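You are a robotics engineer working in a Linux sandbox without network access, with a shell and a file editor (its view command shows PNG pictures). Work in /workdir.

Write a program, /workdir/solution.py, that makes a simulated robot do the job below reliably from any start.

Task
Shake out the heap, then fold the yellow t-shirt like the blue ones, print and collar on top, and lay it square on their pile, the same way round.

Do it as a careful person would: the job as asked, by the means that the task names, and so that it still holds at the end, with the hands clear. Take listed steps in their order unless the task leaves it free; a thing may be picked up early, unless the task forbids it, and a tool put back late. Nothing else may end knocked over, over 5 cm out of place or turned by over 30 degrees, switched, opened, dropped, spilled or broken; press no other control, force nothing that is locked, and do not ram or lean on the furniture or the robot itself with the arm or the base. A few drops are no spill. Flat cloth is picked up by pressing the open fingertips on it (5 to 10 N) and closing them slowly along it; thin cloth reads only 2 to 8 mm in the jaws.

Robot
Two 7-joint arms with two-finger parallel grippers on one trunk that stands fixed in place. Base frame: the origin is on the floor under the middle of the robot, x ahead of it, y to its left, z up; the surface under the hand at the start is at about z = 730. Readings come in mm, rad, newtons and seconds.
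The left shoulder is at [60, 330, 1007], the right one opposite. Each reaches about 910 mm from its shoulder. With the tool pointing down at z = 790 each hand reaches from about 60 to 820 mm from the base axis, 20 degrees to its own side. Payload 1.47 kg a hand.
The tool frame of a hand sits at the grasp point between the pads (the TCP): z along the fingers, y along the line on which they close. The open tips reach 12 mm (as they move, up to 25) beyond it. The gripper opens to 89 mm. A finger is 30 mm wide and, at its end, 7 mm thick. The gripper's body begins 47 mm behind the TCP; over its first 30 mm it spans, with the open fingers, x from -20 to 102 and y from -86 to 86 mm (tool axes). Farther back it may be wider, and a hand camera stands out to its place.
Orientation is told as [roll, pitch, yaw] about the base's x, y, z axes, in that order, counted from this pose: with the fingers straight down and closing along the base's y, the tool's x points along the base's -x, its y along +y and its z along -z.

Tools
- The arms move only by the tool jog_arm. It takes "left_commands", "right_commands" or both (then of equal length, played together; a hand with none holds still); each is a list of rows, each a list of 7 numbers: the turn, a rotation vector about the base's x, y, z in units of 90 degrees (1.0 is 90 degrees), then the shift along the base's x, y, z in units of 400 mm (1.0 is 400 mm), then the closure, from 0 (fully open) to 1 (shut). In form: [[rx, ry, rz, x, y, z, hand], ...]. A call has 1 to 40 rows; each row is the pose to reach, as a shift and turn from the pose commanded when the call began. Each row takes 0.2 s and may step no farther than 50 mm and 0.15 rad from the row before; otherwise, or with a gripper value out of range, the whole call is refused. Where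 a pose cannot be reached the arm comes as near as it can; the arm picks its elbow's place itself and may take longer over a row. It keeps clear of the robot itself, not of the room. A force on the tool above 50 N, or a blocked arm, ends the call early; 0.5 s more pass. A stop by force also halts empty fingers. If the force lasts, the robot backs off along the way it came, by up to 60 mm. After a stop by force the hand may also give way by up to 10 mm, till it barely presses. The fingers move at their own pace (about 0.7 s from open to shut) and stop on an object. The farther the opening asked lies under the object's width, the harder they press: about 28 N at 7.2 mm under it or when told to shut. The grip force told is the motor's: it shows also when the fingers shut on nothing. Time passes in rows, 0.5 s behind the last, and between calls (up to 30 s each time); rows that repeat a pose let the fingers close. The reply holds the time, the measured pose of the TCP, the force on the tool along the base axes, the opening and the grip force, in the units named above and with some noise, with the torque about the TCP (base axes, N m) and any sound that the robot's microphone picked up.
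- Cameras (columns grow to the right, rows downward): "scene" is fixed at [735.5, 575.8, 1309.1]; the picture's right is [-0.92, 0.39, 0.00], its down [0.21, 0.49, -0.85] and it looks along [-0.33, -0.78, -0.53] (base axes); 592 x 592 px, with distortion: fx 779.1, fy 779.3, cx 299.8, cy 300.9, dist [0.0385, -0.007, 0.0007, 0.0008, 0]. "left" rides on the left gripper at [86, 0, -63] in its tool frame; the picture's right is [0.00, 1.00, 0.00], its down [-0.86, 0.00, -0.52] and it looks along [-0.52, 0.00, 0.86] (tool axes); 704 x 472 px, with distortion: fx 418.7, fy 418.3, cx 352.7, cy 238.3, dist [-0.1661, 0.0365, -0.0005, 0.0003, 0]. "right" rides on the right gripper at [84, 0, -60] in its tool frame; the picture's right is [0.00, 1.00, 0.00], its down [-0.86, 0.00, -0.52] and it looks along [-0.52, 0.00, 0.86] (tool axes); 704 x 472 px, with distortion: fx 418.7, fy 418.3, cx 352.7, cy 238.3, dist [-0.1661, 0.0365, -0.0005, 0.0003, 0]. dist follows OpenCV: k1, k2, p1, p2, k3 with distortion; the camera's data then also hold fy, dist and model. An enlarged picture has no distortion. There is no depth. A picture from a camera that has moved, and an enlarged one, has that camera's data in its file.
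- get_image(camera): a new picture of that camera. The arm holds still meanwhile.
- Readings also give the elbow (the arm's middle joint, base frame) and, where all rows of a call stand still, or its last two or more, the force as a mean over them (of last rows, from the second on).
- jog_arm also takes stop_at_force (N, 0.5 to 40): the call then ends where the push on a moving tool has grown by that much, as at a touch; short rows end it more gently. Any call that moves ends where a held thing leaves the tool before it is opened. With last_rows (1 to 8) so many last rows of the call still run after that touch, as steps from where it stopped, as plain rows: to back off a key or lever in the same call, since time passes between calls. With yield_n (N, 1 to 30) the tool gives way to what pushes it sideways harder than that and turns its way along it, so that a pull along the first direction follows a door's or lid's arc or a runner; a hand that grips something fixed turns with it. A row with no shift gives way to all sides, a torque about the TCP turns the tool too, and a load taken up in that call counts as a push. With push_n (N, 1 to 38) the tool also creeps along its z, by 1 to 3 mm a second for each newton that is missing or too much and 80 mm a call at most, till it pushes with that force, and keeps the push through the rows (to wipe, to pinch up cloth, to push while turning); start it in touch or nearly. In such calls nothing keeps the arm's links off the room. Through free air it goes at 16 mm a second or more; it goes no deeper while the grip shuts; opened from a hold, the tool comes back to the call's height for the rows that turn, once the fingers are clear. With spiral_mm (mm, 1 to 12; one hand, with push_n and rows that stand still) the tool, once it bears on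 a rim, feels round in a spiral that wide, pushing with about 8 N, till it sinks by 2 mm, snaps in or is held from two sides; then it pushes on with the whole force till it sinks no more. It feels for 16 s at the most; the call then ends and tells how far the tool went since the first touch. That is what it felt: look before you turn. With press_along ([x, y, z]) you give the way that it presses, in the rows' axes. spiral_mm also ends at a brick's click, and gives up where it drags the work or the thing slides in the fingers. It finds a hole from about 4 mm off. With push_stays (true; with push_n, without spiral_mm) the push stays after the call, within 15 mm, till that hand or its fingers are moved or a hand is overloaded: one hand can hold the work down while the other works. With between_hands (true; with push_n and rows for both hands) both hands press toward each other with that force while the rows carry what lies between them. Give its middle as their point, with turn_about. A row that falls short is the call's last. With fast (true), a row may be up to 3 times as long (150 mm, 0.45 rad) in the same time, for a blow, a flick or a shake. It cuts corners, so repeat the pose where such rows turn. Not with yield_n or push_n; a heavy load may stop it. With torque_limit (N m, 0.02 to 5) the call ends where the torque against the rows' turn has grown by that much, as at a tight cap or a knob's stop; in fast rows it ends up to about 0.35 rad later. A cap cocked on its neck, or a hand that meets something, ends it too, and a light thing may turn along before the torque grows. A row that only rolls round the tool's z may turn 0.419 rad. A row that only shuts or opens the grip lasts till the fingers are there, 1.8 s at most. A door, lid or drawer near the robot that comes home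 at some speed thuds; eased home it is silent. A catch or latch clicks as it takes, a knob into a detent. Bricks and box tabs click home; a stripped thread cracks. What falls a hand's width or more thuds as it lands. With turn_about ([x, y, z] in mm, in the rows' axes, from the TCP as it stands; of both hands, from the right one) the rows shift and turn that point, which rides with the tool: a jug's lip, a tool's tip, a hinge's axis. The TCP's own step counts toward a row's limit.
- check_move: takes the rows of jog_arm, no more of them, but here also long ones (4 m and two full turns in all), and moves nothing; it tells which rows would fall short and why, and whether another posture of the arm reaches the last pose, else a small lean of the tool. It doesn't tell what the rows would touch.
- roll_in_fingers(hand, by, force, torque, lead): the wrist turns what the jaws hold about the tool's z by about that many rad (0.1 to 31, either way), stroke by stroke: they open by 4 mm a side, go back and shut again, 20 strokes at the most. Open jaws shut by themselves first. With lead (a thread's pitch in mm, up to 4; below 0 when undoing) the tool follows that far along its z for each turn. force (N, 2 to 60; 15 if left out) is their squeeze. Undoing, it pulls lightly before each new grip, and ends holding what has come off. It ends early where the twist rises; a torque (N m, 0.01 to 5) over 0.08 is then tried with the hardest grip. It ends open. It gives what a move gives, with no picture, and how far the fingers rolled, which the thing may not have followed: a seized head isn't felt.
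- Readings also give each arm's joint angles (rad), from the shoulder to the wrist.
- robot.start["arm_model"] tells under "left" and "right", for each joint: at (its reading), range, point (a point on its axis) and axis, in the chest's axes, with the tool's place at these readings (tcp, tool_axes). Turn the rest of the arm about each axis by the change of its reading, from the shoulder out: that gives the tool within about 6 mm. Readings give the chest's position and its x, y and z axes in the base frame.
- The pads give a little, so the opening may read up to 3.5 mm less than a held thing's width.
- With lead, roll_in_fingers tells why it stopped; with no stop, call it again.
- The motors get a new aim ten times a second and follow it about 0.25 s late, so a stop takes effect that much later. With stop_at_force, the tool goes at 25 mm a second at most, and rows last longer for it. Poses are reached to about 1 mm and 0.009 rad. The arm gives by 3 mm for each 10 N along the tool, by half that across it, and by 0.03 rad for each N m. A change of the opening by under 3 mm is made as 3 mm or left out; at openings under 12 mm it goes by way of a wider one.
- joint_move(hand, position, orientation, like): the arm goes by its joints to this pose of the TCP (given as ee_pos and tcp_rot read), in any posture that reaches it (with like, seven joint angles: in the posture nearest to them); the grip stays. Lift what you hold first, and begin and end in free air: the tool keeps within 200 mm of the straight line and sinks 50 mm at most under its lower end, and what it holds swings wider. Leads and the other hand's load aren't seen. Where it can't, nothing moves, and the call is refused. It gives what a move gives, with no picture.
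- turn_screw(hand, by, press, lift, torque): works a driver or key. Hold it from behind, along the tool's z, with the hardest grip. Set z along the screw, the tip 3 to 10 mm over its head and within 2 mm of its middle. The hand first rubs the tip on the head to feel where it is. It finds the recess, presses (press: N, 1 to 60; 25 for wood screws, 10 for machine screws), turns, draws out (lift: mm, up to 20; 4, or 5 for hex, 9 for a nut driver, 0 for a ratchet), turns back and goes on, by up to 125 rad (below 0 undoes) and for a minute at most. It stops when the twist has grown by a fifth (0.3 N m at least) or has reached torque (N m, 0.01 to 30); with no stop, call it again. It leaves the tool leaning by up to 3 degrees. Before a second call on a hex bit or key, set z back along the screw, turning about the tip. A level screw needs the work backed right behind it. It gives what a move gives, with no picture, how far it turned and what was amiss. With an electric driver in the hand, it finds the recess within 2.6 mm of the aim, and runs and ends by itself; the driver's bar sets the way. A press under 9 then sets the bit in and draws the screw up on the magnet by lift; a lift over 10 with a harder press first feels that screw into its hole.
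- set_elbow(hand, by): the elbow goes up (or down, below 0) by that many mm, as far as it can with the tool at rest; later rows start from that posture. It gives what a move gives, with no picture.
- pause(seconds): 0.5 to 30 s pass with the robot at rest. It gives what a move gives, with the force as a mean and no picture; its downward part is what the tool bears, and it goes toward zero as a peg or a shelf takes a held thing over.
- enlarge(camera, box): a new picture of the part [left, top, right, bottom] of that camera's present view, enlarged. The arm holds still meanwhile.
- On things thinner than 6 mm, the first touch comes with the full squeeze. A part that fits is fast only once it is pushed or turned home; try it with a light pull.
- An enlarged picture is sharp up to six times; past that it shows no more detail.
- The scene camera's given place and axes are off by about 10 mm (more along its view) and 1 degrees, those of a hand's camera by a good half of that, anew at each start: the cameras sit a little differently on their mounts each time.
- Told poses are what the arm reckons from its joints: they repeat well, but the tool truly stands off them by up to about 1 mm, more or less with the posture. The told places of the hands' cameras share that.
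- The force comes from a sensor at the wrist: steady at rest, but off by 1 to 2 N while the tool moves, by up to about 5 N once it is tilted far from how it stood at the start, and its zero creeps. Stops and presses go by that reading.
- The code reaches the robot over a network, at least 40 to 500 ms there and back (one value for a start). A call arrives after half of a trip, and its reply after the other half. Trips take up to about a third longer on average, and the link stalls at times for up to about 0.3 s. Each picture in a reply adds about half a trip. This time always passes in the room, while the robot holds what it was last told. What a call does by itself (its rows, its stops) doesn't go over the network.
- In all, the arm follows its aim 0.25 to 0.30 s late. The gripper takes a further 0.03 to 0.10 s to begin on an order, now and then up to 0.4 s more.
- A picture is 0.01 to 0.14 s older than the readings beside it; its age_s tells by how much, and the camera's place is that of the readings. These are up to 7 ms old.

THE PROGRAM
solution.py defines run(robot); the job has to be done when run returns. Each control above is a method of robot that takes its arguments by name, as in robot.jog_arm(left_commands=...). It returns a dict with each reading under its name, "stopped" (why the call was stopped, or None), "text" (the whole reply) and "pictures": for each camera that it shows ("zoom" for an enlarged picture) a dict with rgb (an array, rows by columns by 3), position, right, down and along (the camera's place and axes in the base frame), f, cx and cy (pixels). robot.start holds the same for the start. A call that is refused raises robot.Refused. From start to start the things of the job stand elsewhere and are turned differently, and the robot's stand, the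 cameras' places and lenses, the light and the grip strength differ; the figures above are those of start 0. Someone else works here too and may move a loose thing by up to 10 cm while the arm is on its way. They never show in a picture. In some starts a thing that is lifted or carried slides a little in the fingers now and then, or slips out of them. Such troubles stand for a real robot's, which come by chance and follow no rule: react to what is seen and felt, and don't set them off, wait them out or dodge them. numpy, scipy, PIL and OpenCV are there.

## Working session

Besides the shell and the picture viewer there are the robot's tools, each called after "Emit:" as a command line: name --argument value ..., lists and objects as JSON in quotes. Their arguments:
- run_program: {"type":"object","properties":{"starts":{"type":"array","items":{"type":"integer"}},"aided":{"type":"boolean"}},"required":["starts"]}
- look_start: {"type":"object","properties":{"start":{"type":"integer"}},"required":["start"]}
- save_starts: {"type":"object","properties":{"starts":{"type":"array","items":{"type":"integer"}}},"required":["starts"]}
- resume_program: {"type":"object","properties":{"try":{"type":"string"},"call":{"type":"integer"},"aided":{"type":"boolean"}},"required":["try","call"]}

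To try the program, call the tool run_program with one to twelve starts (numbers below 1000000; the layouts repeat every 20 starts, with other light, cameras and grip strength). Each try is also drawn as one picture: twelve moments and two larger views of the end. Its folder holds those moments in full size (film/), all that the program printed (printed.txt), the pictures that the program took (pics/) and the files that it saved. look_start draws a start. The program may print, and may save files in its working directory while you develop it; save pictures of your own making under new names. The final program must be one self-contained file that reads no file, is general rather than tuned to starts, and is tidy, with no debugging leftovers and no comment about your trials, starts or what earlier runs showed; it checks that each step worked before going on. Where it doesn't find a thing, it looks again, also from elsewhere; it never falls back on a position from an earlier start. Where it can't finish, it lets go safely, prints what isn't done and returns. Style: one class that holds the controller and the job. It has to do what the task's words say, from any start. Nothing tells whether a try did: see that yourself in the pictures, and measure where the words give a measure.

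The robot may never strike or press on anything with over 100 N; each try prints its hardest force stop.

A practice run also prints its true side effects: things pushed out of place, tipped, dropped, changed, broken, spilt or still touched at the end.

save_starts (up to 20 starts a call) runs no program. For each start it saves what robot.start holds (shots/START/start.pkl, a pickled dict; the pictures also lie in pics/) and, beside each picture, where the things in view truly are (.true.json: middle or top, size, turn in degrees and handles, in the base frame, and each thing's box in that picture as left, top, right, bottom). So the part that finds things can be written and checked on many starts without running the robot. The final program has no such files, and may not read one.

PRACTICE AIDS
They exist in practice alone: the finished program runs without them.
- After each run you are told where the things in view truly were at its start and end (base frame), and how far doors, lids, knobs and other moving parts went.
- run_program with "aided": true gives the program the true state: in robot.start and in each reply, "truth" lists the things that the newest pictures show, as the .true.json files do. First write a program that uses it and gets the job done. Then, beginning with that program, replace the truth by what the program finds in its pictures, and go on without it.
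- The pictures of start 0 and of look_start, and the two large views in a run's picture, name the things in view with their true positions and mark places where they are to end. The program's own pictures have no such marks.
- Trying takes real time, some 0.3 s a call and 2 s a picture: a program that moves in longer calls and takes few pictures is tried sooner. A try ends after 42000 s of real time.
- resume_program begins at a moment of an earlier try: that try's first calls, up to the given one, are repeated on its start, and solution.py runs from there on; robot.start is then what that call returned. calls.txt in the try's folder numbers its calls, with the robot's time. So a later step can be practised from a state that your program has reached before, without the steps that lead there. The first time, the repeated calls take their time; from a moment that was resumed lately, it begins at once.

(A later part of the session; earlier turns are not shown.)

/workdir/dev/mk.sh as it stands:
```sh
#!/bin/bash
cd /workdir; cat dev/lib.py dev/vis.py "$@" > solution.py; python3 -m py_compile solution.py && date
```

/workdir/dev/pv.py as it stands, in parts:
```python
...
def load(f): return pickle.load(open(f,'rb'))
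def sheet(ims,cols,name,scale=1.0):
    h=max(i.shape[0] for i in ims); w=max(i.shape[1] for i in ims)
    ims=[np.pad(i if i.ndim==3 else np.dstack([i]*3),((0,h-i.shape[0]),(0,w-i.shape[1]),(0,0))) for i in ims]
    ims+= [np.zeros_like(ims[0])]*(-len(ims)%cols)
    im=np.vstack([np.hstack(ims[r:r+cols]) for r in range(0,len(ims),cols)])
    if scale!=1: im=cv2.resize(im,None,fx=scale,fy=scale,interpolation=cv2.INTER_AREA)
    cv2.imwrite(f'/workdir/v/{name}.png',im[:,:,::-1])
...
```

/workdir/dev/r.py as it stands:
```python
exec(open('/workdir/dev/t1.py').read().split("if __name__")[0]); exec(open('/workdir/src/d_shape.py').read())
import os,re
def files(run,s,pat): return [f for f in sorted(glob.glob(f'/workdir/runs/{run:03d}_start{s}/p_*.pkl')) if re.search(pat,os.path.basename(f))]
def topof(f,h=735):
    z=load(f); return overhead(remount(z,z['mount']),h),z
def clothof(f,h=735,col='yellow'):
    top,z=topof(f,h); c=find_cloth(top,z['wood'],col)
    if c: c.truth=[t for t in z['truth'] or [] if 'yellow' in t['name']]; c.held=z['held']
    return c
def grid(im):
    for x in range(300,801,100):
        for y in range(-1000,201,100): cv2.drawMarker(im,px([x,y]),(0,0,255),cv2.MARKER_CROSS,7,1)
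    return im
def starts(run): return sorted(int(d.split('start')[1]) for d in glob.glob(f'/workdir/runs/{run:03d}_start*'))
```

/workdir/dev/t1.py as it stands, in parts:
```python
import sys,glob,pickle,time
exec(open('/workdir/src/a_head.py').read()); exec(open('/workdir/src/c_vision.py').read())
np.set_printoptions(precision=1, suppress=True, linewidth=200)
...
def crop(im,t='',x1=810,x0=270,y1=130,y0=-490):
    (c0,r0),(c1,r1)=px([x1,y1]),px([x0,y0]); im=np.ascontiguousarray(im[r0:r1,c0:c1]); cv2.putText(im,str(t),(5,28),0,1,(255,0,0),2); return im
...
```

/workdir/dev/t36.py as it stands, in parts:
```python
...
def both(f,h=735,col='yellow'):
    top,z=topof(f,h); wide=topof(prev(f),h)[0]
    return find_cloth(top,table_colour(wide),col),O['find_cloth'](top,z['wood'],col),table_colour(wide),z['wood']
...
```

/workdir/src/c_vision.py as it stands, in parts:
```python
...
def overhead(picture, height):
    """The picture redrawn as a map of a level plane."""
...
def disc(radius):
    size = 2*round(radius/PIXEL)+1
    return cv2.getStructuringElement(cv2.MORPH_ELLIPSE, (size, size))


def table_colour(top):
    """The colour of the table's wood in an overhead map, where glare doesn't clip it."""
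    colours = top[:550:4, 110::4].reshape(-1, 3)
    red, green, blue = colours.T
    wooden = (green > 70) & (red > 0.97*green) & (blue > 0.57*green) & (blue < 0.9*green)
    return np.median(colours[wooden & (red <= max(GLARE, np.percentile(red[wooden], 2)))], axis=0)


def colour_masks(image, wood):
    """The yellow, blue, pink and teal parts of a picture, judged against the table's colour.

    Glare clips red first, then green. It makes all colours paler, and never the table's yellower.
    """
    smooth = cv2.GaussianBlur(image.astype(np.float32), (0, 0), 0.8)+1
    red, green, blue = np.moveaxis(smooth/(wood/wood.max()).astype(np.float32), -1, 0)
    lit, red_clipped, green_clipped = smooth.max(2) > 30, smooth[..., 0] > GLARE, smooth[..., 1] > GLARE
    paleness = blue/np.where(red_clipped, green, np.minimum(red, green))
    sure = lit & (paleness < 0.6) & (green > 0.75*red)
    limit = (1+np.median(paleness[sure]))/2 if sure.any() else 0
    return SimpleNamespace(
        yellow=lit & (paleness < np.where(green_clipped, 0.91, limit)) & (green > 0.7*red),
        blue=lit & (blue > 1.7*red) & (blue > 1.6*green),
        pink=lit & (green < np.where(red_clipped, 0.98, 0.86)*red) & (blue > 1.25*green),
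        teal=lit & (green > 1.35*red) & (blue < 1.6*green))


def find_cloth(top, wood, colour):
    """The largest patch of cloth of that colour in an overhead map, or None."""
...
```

View /workdir/v/a.png

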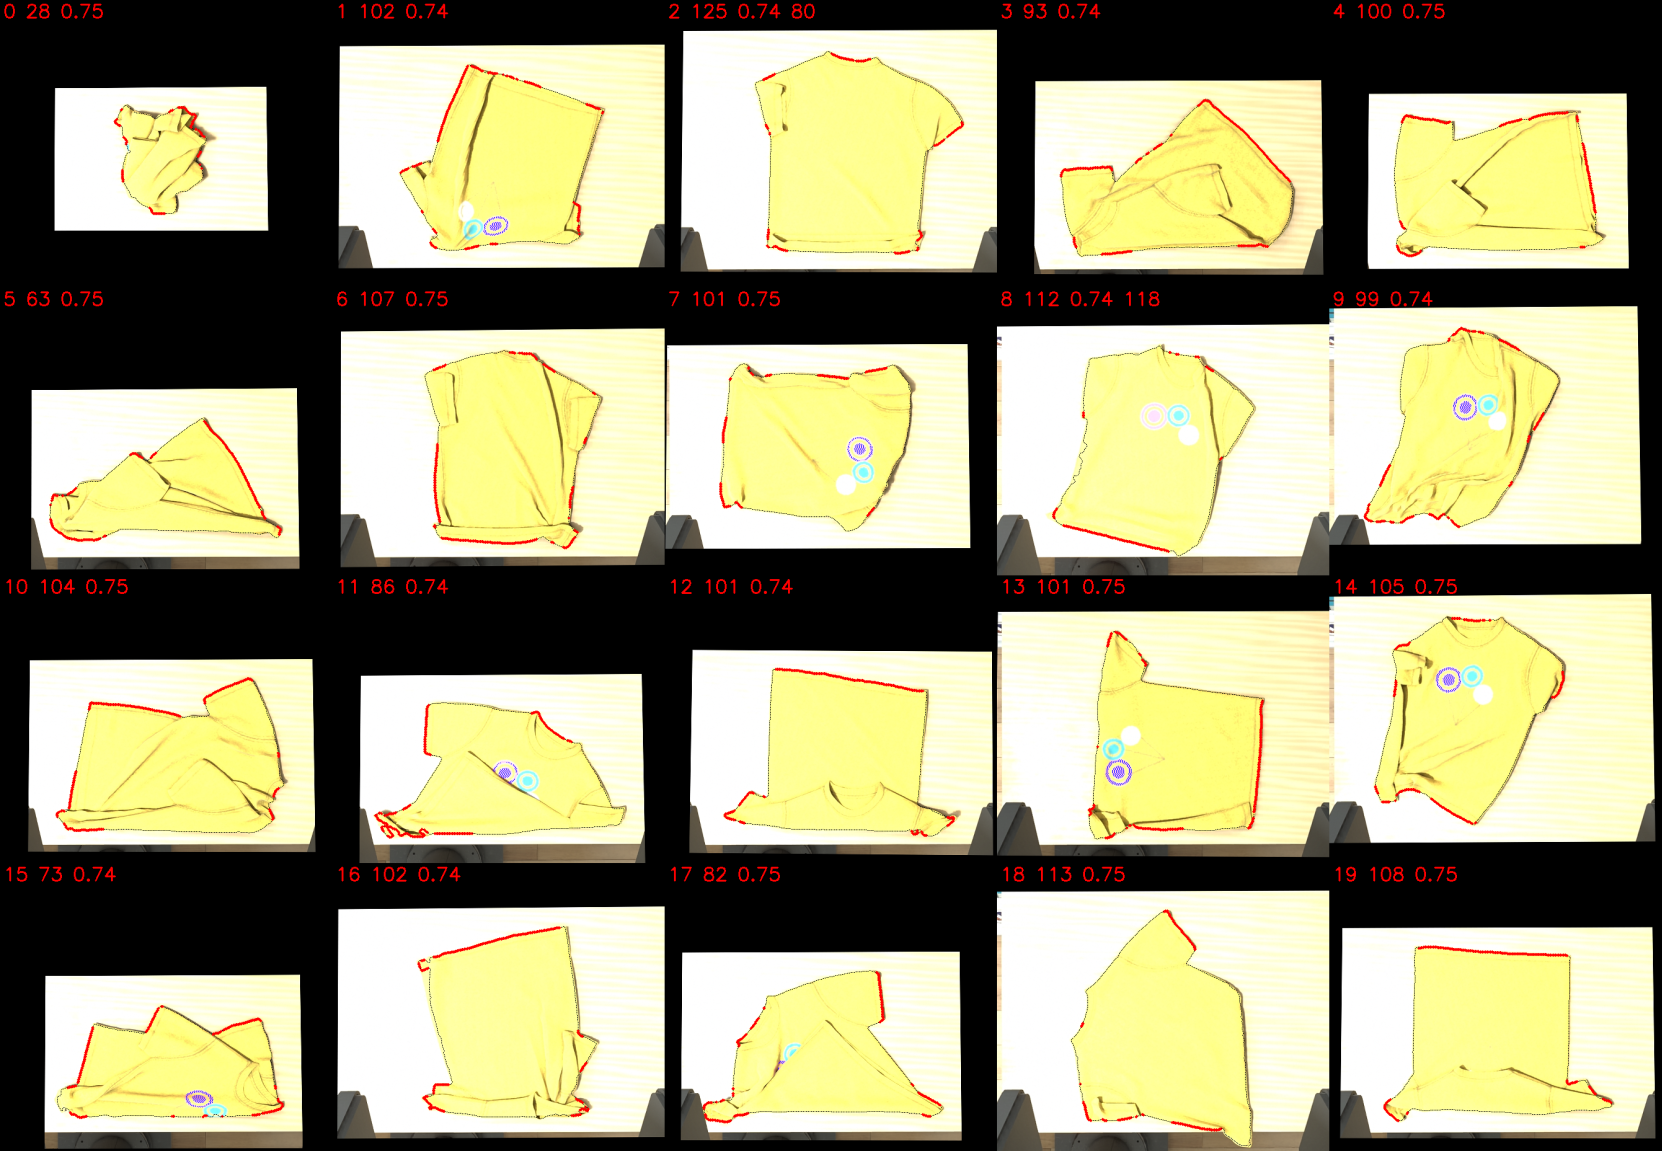

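```bash
cd /workdir/dev; cat > t37.py <<'E'
exec(open('/workdir/dev/t36.py').read().split("def one")[0])
ims=[]
for r,s in ((16,9),(20,111),(16,4),(19,9),(16,11),(19,16)):
    f=files(r,s,'zoom_lay_flat')[-1]; n,o,w,w0=both(f); im=n.top.copy()
    im[(n.mask>0)&(o.mask==0)]=(255,0,0); im[(n.mask==0)&(o.mask>0)]=(0,0,255)
    sm=cv2.GaussianBlur(n.top.astype(np.float32),(0,0),.8)/w; p=sm[...,2]/sm[...,1]
    inner=cv2.erode(n.mask,disc(4))>0; ring=(cv2.dilate(n.mask,disc(10))>0)&(cv2.dilate(n.mask,disc(3))==0)
    print(r,s,np.percentile(p[inner],[5,50,90]).round(2).tolist(),np.percentile(p[ring],[1,5,50]).round(2).tolist())
    ims.append(crop(im,f'{r} {s}',830,250,150,-480))
sheet(ims,3,'a',1.25)
E
python3 t37.py
```

```text
16 9 [0.59, 0.61, 0.63] [0.98, 1.0, 1.04]
20 111 [0.59, 0.61, 0.63] [0.98, 0.99, 1.04]
16 4 [0.59, 0.6, 0.63] [0.91, 0.97, 1.04]
19 9 [0.59, 0.6, 0.63] [0.97, 0.99, 1.04]
16 11 [0.59, 0.6, 0.62] [0.94, 0.98, 1.04]
19 16 [0.6, 0.61, 0.63] [0.98, 0.99, 1.04]/workdir/dev/t37.py:6: RuntimeWarning: invalid value encountered in divide
  sm=cv2.GaussianBlur(n.top.astype(np.float32),(0,0),.8)/w; p=sm[...,2]/sm[...,1]
```

View /workdir/v/a.png

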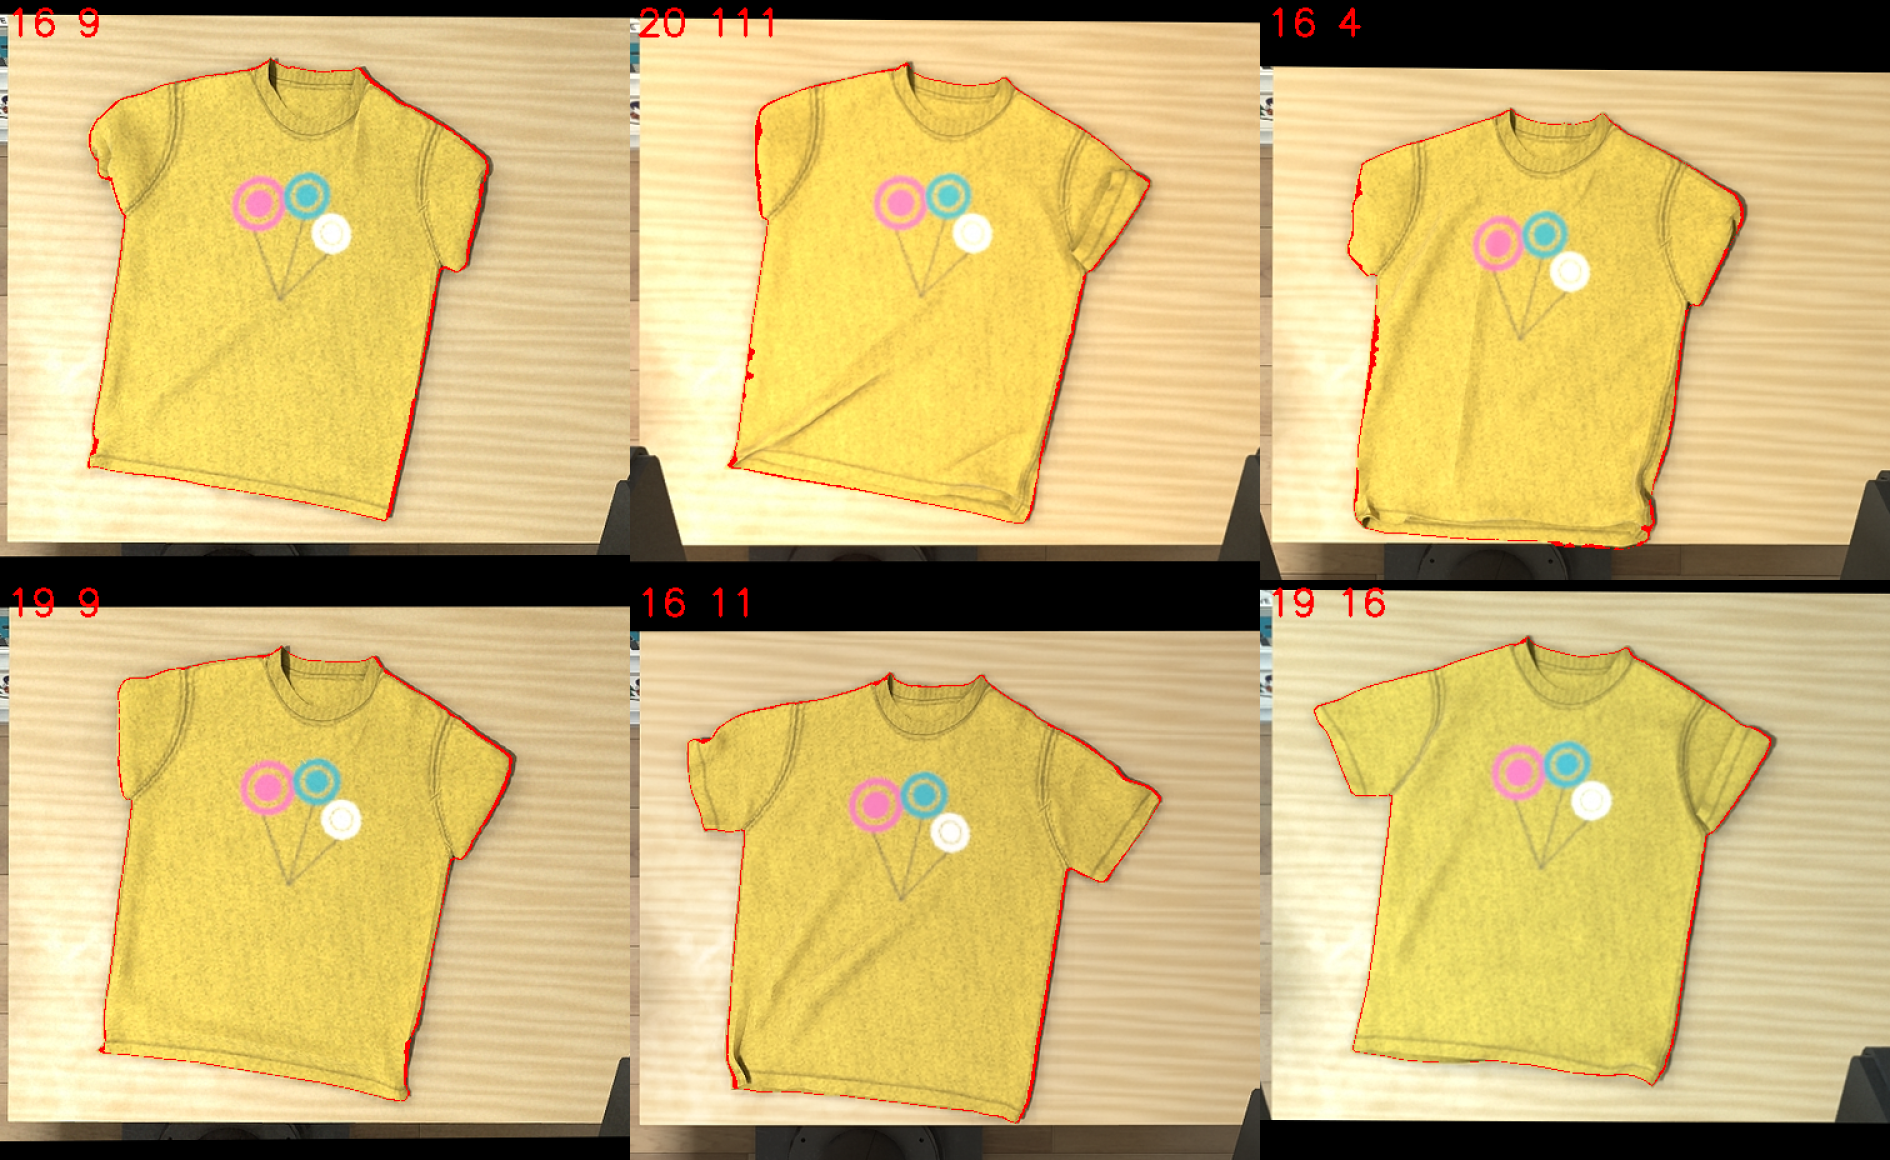

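```bash
cd /workdir/src; python3 - <<'E'
p='c_vision.py'; s=open(p).read()
def rep(a,b,n=1):
    global s
    assert s.count(a)==n,(a,s.count(a)); s=s.replace(a,b)
rep('''    sure = lit & (paleness < 0.6) & (green > 0.75*red)
    limit = (1+np.median(paleness[sure]))/2 if sure.any() else 0
''','')
rep("np.where(green_clipped, 0.91, limit)","np.where(green_clipped, 0.92, 0.75)")
open(p,'w').write(s)
E
cd ../dev; python3 t36.py | cut -c1-110; cat > t38.py <<'E'
exec(open('/workdir/dev/r.py').read())
import json,warnings; warnings.simplefilter('ignore')
R=[]
for s in sorted(int(d) for d in os.listdir('/workdir/shots')):
    st=load(f'/workdir/shots/{s}/start.pkl'); r=[s]
    for cam in ('right','scene'):
        top=overhead(st['pictures'][cam],750); w=table_colour(top); c=find_cloth(top,w,'yellow')
        if c is None: r+=[np.nan]*3; continue
        sm=cv2.GaussianBlur(top.astype(np.float32),(0,0),.8)/w; p=sm[...,2]/sm[...,1]
        inner=cv2.erode(c.mask,disc(4))>0
        r+=[np.median(p[inner]),np.percentile(p[inner],90),c.area/1000]
    R.append(r)
R=np.array(R); np.set_printoptions(precision=2)
print(np.nanpercentile(R[:,1:],[0,2,25,50,75,98,100],axis=0)); print(R[np.argsort(-np.nan_to_num(R[:,1]))[:4]]); print(R[np.isnan(R).any(1)])
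E
python3 t38.py
```

```text
16 1: -0.5 | -0.2 st 256>254 | +0.4 r 26>26 wood 0.710>0.756 | -0.0 pink 865>948 | +0.1 pink 1621>1605
16 2: -0.4 | -0.1 st 276>266 | +0.8 r 30>31 wood 0.673>0.732 | -0.3 pink 957>952 | +0.3 pink 1686>1644
16 3: -0.6 | -0.1 st 358>358 | +0.0 r 26>26 wood 0.696>0.741 | -0.4 pink 981>982 | +0.2 pink 1654>1644
16 4: -0.7 | +0.3 st 295>288 | +1.3 r 39>39 wood 0.668>0.716 | -0.6 pink 957>959 | +0.2 pink 1633>1638
16 7: -0.8 | -0.2 st 325>320 | +0.8 r 18>18 wood 0.702>0.749 | -0.4 pink 978>962 | +0.2 pink 1633>1621
16 9: -0.5 | +0.5 st 226>221 | +1.4 r 20>20 wood 0.691>0.738 | -0.4 pink 1000>1008 | +0.3 pink 1689>1633
16 10: -0.7 | -0.2 st 276>271 | +0.1 r 81>81 wood 0.694>0.740 | +0.2 pink 1664>1658
16 11: -0.7 | +0.6 st 337>342 | +1.3 r 31>31 wood 0.688>0.757 | -0.4 pink 980>967 | +0.4 pink 1677>1659
16 14: -0.6 | -0.1 st 277>274 | +1.1 r 29>29 wood 0.703>0.746 | -0.6 pink 957>963 | +0.1 pink 1582>1581
16 15: -0.6 | -0.2 st 180>177 | +0.2 r 29>29 wood 0.696>0.747 | -0.4 pink 972>963 | +0.3 pink 1672>1645
16 18: -0.8 | -0.2 st 364>356 | +0.4 r 72>73 wood 0.701>0.751 | -0.3 pink 966>954 | +0.2 pink 1650>1646
16 19: -0.8 | -0.2 st 244>240 | +0.4 r 61>64 wood 0.747>0.793 | -0.5 pink 992>984 | +0.2 pink 1656>1632
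19 3: -0.8 | -0.1 st 396>395 | -0.1 r 31>31 wood 0.700>0.737 | -0.5 pink 1006>1004 | +0.2 pink 1666>1644
19 4: -0.8 | -0.1 st 312>307 | +1.0 r 20>20 wood 0.661>0.713 | -0.4 pink 977>968 | +0.2 pink 1652>1655
19 5: -0.8 | +0.0 st 318>318 | +0.7 r 22>22 wood 0.766>0.811 | -0.5 pink 968>965 | +0.2 pink 1641>1615
19 6: -0.7 | -0.1 st 304>308 | +0.9 r 20>20 wood 0.652>0.703 | -0.4 pink 1013>1009 | +0.2 pink 1640>1674
19 9: -0.8 | +0.8 st 212>220 | +1.1 r 22>22 wood 0.686>0.742 | -0.4 pink 952>995 | +0.3 pink 1670>1628
19 10: -0.7 | -0.1 st 288>295 | +0.5 r 22>22 wood 0.686>0.739 | -0.4 pink 1017>1008 | +0.2 pink 1674>1667
19 13: -0.5 | -0.0 st 248>248 | +0.6 r 30>30 wood 0.712>0.766 | -0.4 pink 958>942 | +0.3 pink 1652>1639
19 14: -0.6 | -0.2 st 239>234 | -0.0 r 21>22 wood 0.703>0.745 | -0.5 pink 944>942 | +0.1 pink 1618>1616
19 15: -0.5 | -0.1 st 158>156 | +0.1 r 50>50 wood 0.705>0.749 | -0.4 pink 935>930 | +0.2 pink 1657>1645
19 16: -0.5 | -0.3 st 224>235 | +0.9 r 25>25 wood 0.720>0.770 | -0.4 pink 948>939 | +0.2 pink 1657>1633
19 18: -0.8 | -0.1 st 343>352 | +0.7 r 20>19 wood 0.705>0.753 | -0.1 pink 1012>1012 | +0.2 pink 1642>1633
19 19: -0.9 | +0.2 st 236>237 | +0.1 r 49>49 wood 0.753>0.795 | -0.5 pink 908>888 | +0.2 pink 1649>1632
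20 100: -0.4 | +0.3 st 269>271 | +0.4 r 19>19 wood 0.741>0.797 | -0.4 pink 978>962 | +0.3 pink 1666>1651
20 101: -0.3 | +0.1 st 233>235 | +0.4 r 19>20 wood 0.766>0.811 | -0.5 pink 981>963 | +0.2 pink 1652>1638
20 102: -0.5 | -0.3 st 140>136 | +1.0 r 21>21 wood 0.689>0.745 | -0.3 pink 996>973 | +0.4 pink 1674>1637
20 107: -0.6 | -0.2 st 329>322 | +0.1 r 39>39 wood 0.653>0.701 | -0.3 pink 1002>976 | +0.1 pink 1670>1699
20 108: +3.5 | +0.7 st 114>243 | +0.9 | +0.4 pink 1596>1559
20 111: -0.8 | -0.1 st 279>281 | +1.3 r 28>28 wood 0.661>0.707 | -0.3 pink 965>947 | +0.2 pink 1636>1666
20 112: -0.6 | -0.5 st 293>291 | +0.0 r 35>35 wood 0.706>0.747 | -0.4 pink 996>999 | +0.2 pink 1635>1629
20 115: -0.5 | +0.2 st 214>207 | -0.5 | +0.4 pink 1680>1656
20 116: -0.4 | -0.3 st 228>216 | +0.3 r 33>34 wood 0.709>0.753 | -0.4 pink 1022>1008 | +0.2 pink 1655>1620
20 117: -0.5 | -0.3 st 291>286 | +0.1 r 20>20 wood 0.700>0.750 | -0.4 pink 890>879 | +0.2 pink 1659>1640
20 118: -0.6 | -0.1 st 355>356 | +0.2 r 22>22 wood 0.703>0.750 | -0.4 pink 1006>1000 | +0.2 pink 1674>1657
20 119: -0.8 | -0.1 st 216>217 | +0.7 r 22>22 wood 0.724>0.769 | -0.4 pink 975>956 | +0.1 pink 1671>1665
[[ 0.59  0.64 16.53  0.56  0.63 21.48]
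 [ 0.59  0.64 20.14  0.56  0.64 22.79]
 [ 0.6   0.65 28.35  0.59  0.66 29.81]
 [ 0.61  0.66 31.98  0.6   0.68 32.31]
 [ 0.61  0.67 33.97  0.61  0.69 34.47]
 [ 0.62  0.69 36.67  0.63  0.72 38.69]
 [ 0.69  0.77 38.59  0.64  0.73 41.35]]
[[108.     0.69   0.77  25.52   0.6    0.68  30.68]
 [ 12.     0.63   0.68  27.4    0.62   0.67  30.35]
 [201.     0.62   0.68  36.72   0.61   0.67  31.97]
 [256.     0.62   0.69  28.38   0.61   0.65  28.37]]
[]
```

```bash
cd /workdir/src; ls -la; cat mk.sh; wc -l *.py
```

```text
total 116
drwxr-xr-x  2 agent agent  4096 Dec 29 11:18 .
drwxr-xr-x 10 agent agent  4096 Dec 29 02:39 ..
-rw-r--r--  1 agent agent  2206 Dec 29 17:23 a_head.py
-rw-r--r--  1 agent agent  6121 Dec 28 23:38 b_arm.py
-rw-r--r--  1 agent agent 12018 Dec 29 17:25 c_vision.py
-rw-r--r--  1 agent agent  4983 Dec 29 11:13 d_shape.py
-rw-r--r--  1 agent agent 31876 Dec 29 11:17 e_job.py
-rw-r--r--  1 agent agent  6344 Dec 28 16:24 f_exp.py
-rwxr-xr-x  1 agent agent   152 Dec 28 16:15 mk.sh
-rw-r--r--  1 agent agent  2539 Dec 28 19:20 x_board.py
-rw-r--r--  1 agent agent  2191 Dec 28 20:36 x_dry.py
-rw-r--r--  1 agent agent  1662 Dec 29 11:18 x_log.py
-rw-r--r--  1 agent agent  1009 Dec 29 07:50 x_span.py
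-rw-r--r--  1 agent agent  3475 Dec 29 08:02 x_trial.py
-rw-r--r--  1 agent agent  2339 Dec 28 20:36 y_dbg.py
-rw-r--r--  1 agent agent  3606 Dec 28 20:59 y_keys.py
-rw-r--r--  1 agent agent    47 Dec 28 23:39 z_run.py
#!/bin/bash
cd /workdir/src; cat a_head.py b_arm.py c_vision.py d_shape.py e_job.py "$@" > ../solution.py; python3 -m py_compile ../solution.py && date
   64 a_head.py
  142 b_arm.py
  252 c_vision.py
   91 d_shape.py
  584 e_job.py
  123 f_exp.py
   36 x_board.py
   40 x_dry.py
   33 x_log.py
   14 x_span.py
   67 x_trial.py
   31 y_dbg.py
    6 y_keys.py
    4 z_run.py
 1487 total
```

```bash
cd /workdir/src; cat a_*.py b_*.py
```

```text
"""Shakes out a heaped t-shirt, folds it and lays it on the pile of folded ones.

Lengths are in mm and angles in degrees, in the base frame.
A hand's pose is [x, y, z, heading, lean x, lean y]: the place of the shut fingertips, the way
that the hand's camera stands out, and the way that the fingers lean from straight down.
A place on the shirt is [u, v]: u runs from the top of the collar to the hem, v across.
"""
from itertools import combinations, permutations, takewhile
from types import SimpleNamespace

import cv2
import numpy as np
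from scipy import ndimage
from scipy.interpolate import CubicHermiteSpline
from scipy.optimize import least_squares
from scipy.spatial.transform import Rotation

SIDE = {'left': 1, 'right': -1}
SHOULDER = {hand: np.array([60., 330*side, 1007]) for hand, side in SIDE.items()}
TIP = 24.           # from the TCP to the shut fingertips
WRIST = 271.        # from the fingertips to the wrist's centre
FULL_OPENING = 89.
LEAST_SPAN = 152.   # between two upright hands

MAP_CORNER = np.array([1000., 250.])    # far left corner of the overhead map
MAP_SHAPE = (640, 1120)
PIXEL = 1.25
GLARE = 248         # brighter colours may be clipped

HALF_SHIRT = [(8, 0), (6, 30), (0, 48), (15, 60), (45, 134), (105, 247), (185, 199), (181, 158), (437, 158)]
SHIRT = np.array(HALF_SHIRT+[(u, -v) for u, v in HALF_SHIRT[:0:-1]], float)
SHIRT_LENGTH, HALF_WIDTH = HALF_SHIRT[-1]


# ---------------------------------------------------------------- plane geometry

def unit(vector):
    return np.asarray(vector, float)/max(np.linalg.norm(vector), 1e-9)


def bearing(vector):
    return np.degrees(np.arctan2(vector[1], vector[0]))


def toward(angle):
    return np.array([np.cos(np.radians(angle)), np.sin(np.radians(angle))])


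def wrap(angle):
    return (angle+180) % 360-180


def distance(a, b):
    return np.linalg.norm(np.subtract(a, b), axis=-1)


def to_local(frame, points):
    """Points of the table as seen in a frame [x, y, bearing of its u axis]."""
    return (points-frame[:2])@np.array([toward(frame[2]), toward(frame[2]+90)]).T


def to_table(frame, points):
    return frame[:2]+np.asarray(points, float)@np.array([toward(frame[2]), toward(frame[2]+90)])


# ---------------------------------------------------------------- poses and reach

def pose_at(place, height, heading=0., lean=0.):
    """A pose whose fingers lean toward the heading, so that the camera is on top."""
    return np.r_[place[:2], height, heading, lean*toward(heading)]


def shifted(pose, shift=(0, 0), rise=0.):
    return pose+np.r_[shift, rise, np.zeros(len(pose)-3)]


def opened(pose, opening):
    return np.r_[pose[:6], opening]


def turn_of(pose):
    tilt = Rotation.from_rotvec([pose[5], -pose[4], 0], degrees=True)
    return tilt*Rotation.from_euler('z', 180+pose[3], degrees=True)


def finger_way(poses):
    lean = np.radians(poses[..., 4:6])
    size = np.linalg.norm(lean, axis=-1, keepdims=True)
    return np.concatenate([lean*np.sinc(size/np.pi), -np.cos(size)], -1)


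def tcp_of(pose):
    return pose[:3]-TIP*finger_way(pose)


def view_from(x, y, z, heading=0.):
    """The pose in which a hand's camera looks straight down from that point."""
    pose = pose_at([0, 0], 0, heading, 31)
    pose[:3] = np.array([x, y, z])-turn_of(pose).apply([-85, 0, 61+TIP])
    return pose


def reachable(hand, poses):
    way = finger_way(poses)
    arm = poses[..., :3]-WRIST*way-SHOULDER[hand]
    along = (arm*way).sum(-1)
    return np.hypot(np.linalg.norm(arm-along[..., None]*way, axis=-1)-76, along) < 618


def within_reach(hand, pose):
    """The pose, leaning away from the shoulder as far as is needed to reach it."""
    arm = pose[:3]-SHOULDER[hand]
    full = unit(arm[:2])*(np.degrees(np.arctan2(np.linalg.norm(arm[:2]), -arm[2]))-20)
    trials = np.tile(pose, (26, 1))
    trials[:, 4:6] += np.linspace(0, 1, 26)[:, None]*(full-pose[4:6])
    good = reachable(hand, trials)
    return trials[good.argmax() if good.any() else -1]


def within_twist(stage):
    """The hands' poses, with their headings cut back to what the wrists can turn."""
    outward = {hand: bearing(pose[:2]-SHOULDER[hand][:2]) for hand, pose in stage.items()}
    return {hand: np.r_[pose[:3], np.clip(pose[3], outward[hand]-148, outward[hand]+148), pose[4:]]
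            for hand, pose in stage.items()}


def level_poses(place, height, heading):
    """Poses, ever more leaning, in which both fingertips stand on a level surface at a place."""
    return np.array([pose_at(place+7*toward(heading)*(lean > 0), height+15*np.sin(np.radians(lean)), heading, lean)
                     for lean in range(0, 49, 6)])


def least_leaning(hand, poses):
    good = reachable(hand, poses)
    return poses[good.argmax() if good.any() else len(poses)//2]


def pinch_options(hand, place, out, height, turn=0.):
    """The poses that can pinch at a place, and their costs.

    The fingers best close square to the direction out. The wrist keeps room for a later turn.
    """
    outward = bearing(place-SHOULDER[hand][:2])
    poses, costs = [], []
    for askew in range(-180, 180, 15):
        heading = outward+wrap(out+askew-outward)
        if abs(heading-outward) <= 135 and abs(heading+turn+20*SIDE[hand]) <= 125:
            for pose in level_poses(place, height, heading):
                poses.append(pose)
                costs.append(min(abs(askew), 180-abs(askew))+np.hypot(*pose[4:])+0.05*abs(heading-outward))
    poses = np.reshape(poses, (-1, 6))
    good = reachable(hand, poses)
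    return poses[good], np.array(costs)[good]


def hands_clear(left, right):
    """For all pairs of poses, whether the grippers, their cameras and the arms stay apart."""
    bulk, arms = [], []
    for hand, poses in (('left', left), ('right', right)):
        way = finger_way(poses)
        out = at_height(toward(poses[:, 3]).T, 0)
        out -= way*(out*way).sum(1)[:, None]
        body = poses[:, :3]-85*way
        bulk.append(np.stack([body, body-90*way, body+85*out/np.linalg.norm(out, axis=1)[:, None]], 1))
        wrist = (poses[:, :3]-WRIST*way)[:, None, :2]
        arms.append(wrist+np.linspace(0, 0.7, 6)[:, None]*(SHOULDER[hand][:2]-wrist))
    radii = np.array([72, 55, 35])
    apart = distance(bulk[0][:, None, :, None], bulk[1][None, :, None]) > radii[:, None]+radii
    return apart.all((2, 3)) & (distance(arms[0][:, None, :, None], arms[1][None, :, None]) > 140).all((2, 3))


def pinch_pair(first, second, height, favour=0.):
    """The best poses for pinching two (place, out) holds, one with each hand, or None.

    The hands will afterwards be turned to stand upright, side by side.
    Favour is the cost of not taking the first hold with the left hand.
    """
    best, least = None, np.inf
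    for left, right, extra in ((first, second, 0), (second, first, favour)):
        turn, span = wrap(90-bearing(left[0]-right[0])), max(distance(left[0], right[0])-20, LEAST_SPAN)
        (lefts, left_costs), (rights, right_costs) = (
            pinch_options(hand, *hold, height, turn) for hand, hold in (('left', left), ('right', right)))
        if abs(turn) <= 115 and len(lefts) and len(rights):
            upright = [np.array([pose_at([500, side*span/2], height, heading+turn) for heading in poses[:, 3]])
                       for side, poses in ((1, lefts), (-1, rights))]
            costs = left_costs[:, None]+right_costs+0.2*abs(turn)+extra
            costs[~(hands_clear(lefts, rights) & hands_clear(*upright))] = np.inf
            i, j = np.unravel_index(costs.argmin(), costs.shape)
            if costs[i, j] < least:
                best, least = {'left': lefts[i], 'right': rights[j]}, costs[i, j]
    return best


def abreast(headings, frame, height, span, lean=0., inward=0.):
    """Poses for two hands that stand on either side of a frame, leaning along it and toward each other."""
    return {hand: np.r_[to_table(frame, [0, side*span/2]), height, frame[2]+headings[hand],
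                        lean*toward(frame[2])-side*inward*toward(frame[2]+90)] for hand, side in SIDE.items()}


def in_turn(*stages):
    """Each hand's waypoints, from stages that give a pose for every hand."""
    return {hand: [stage[hand] for stage in stages] for hand in stages[0]}


def moved_along(frame, length):
    return np.r_[to_table(frame, [length, 0]), frame[2]]
```

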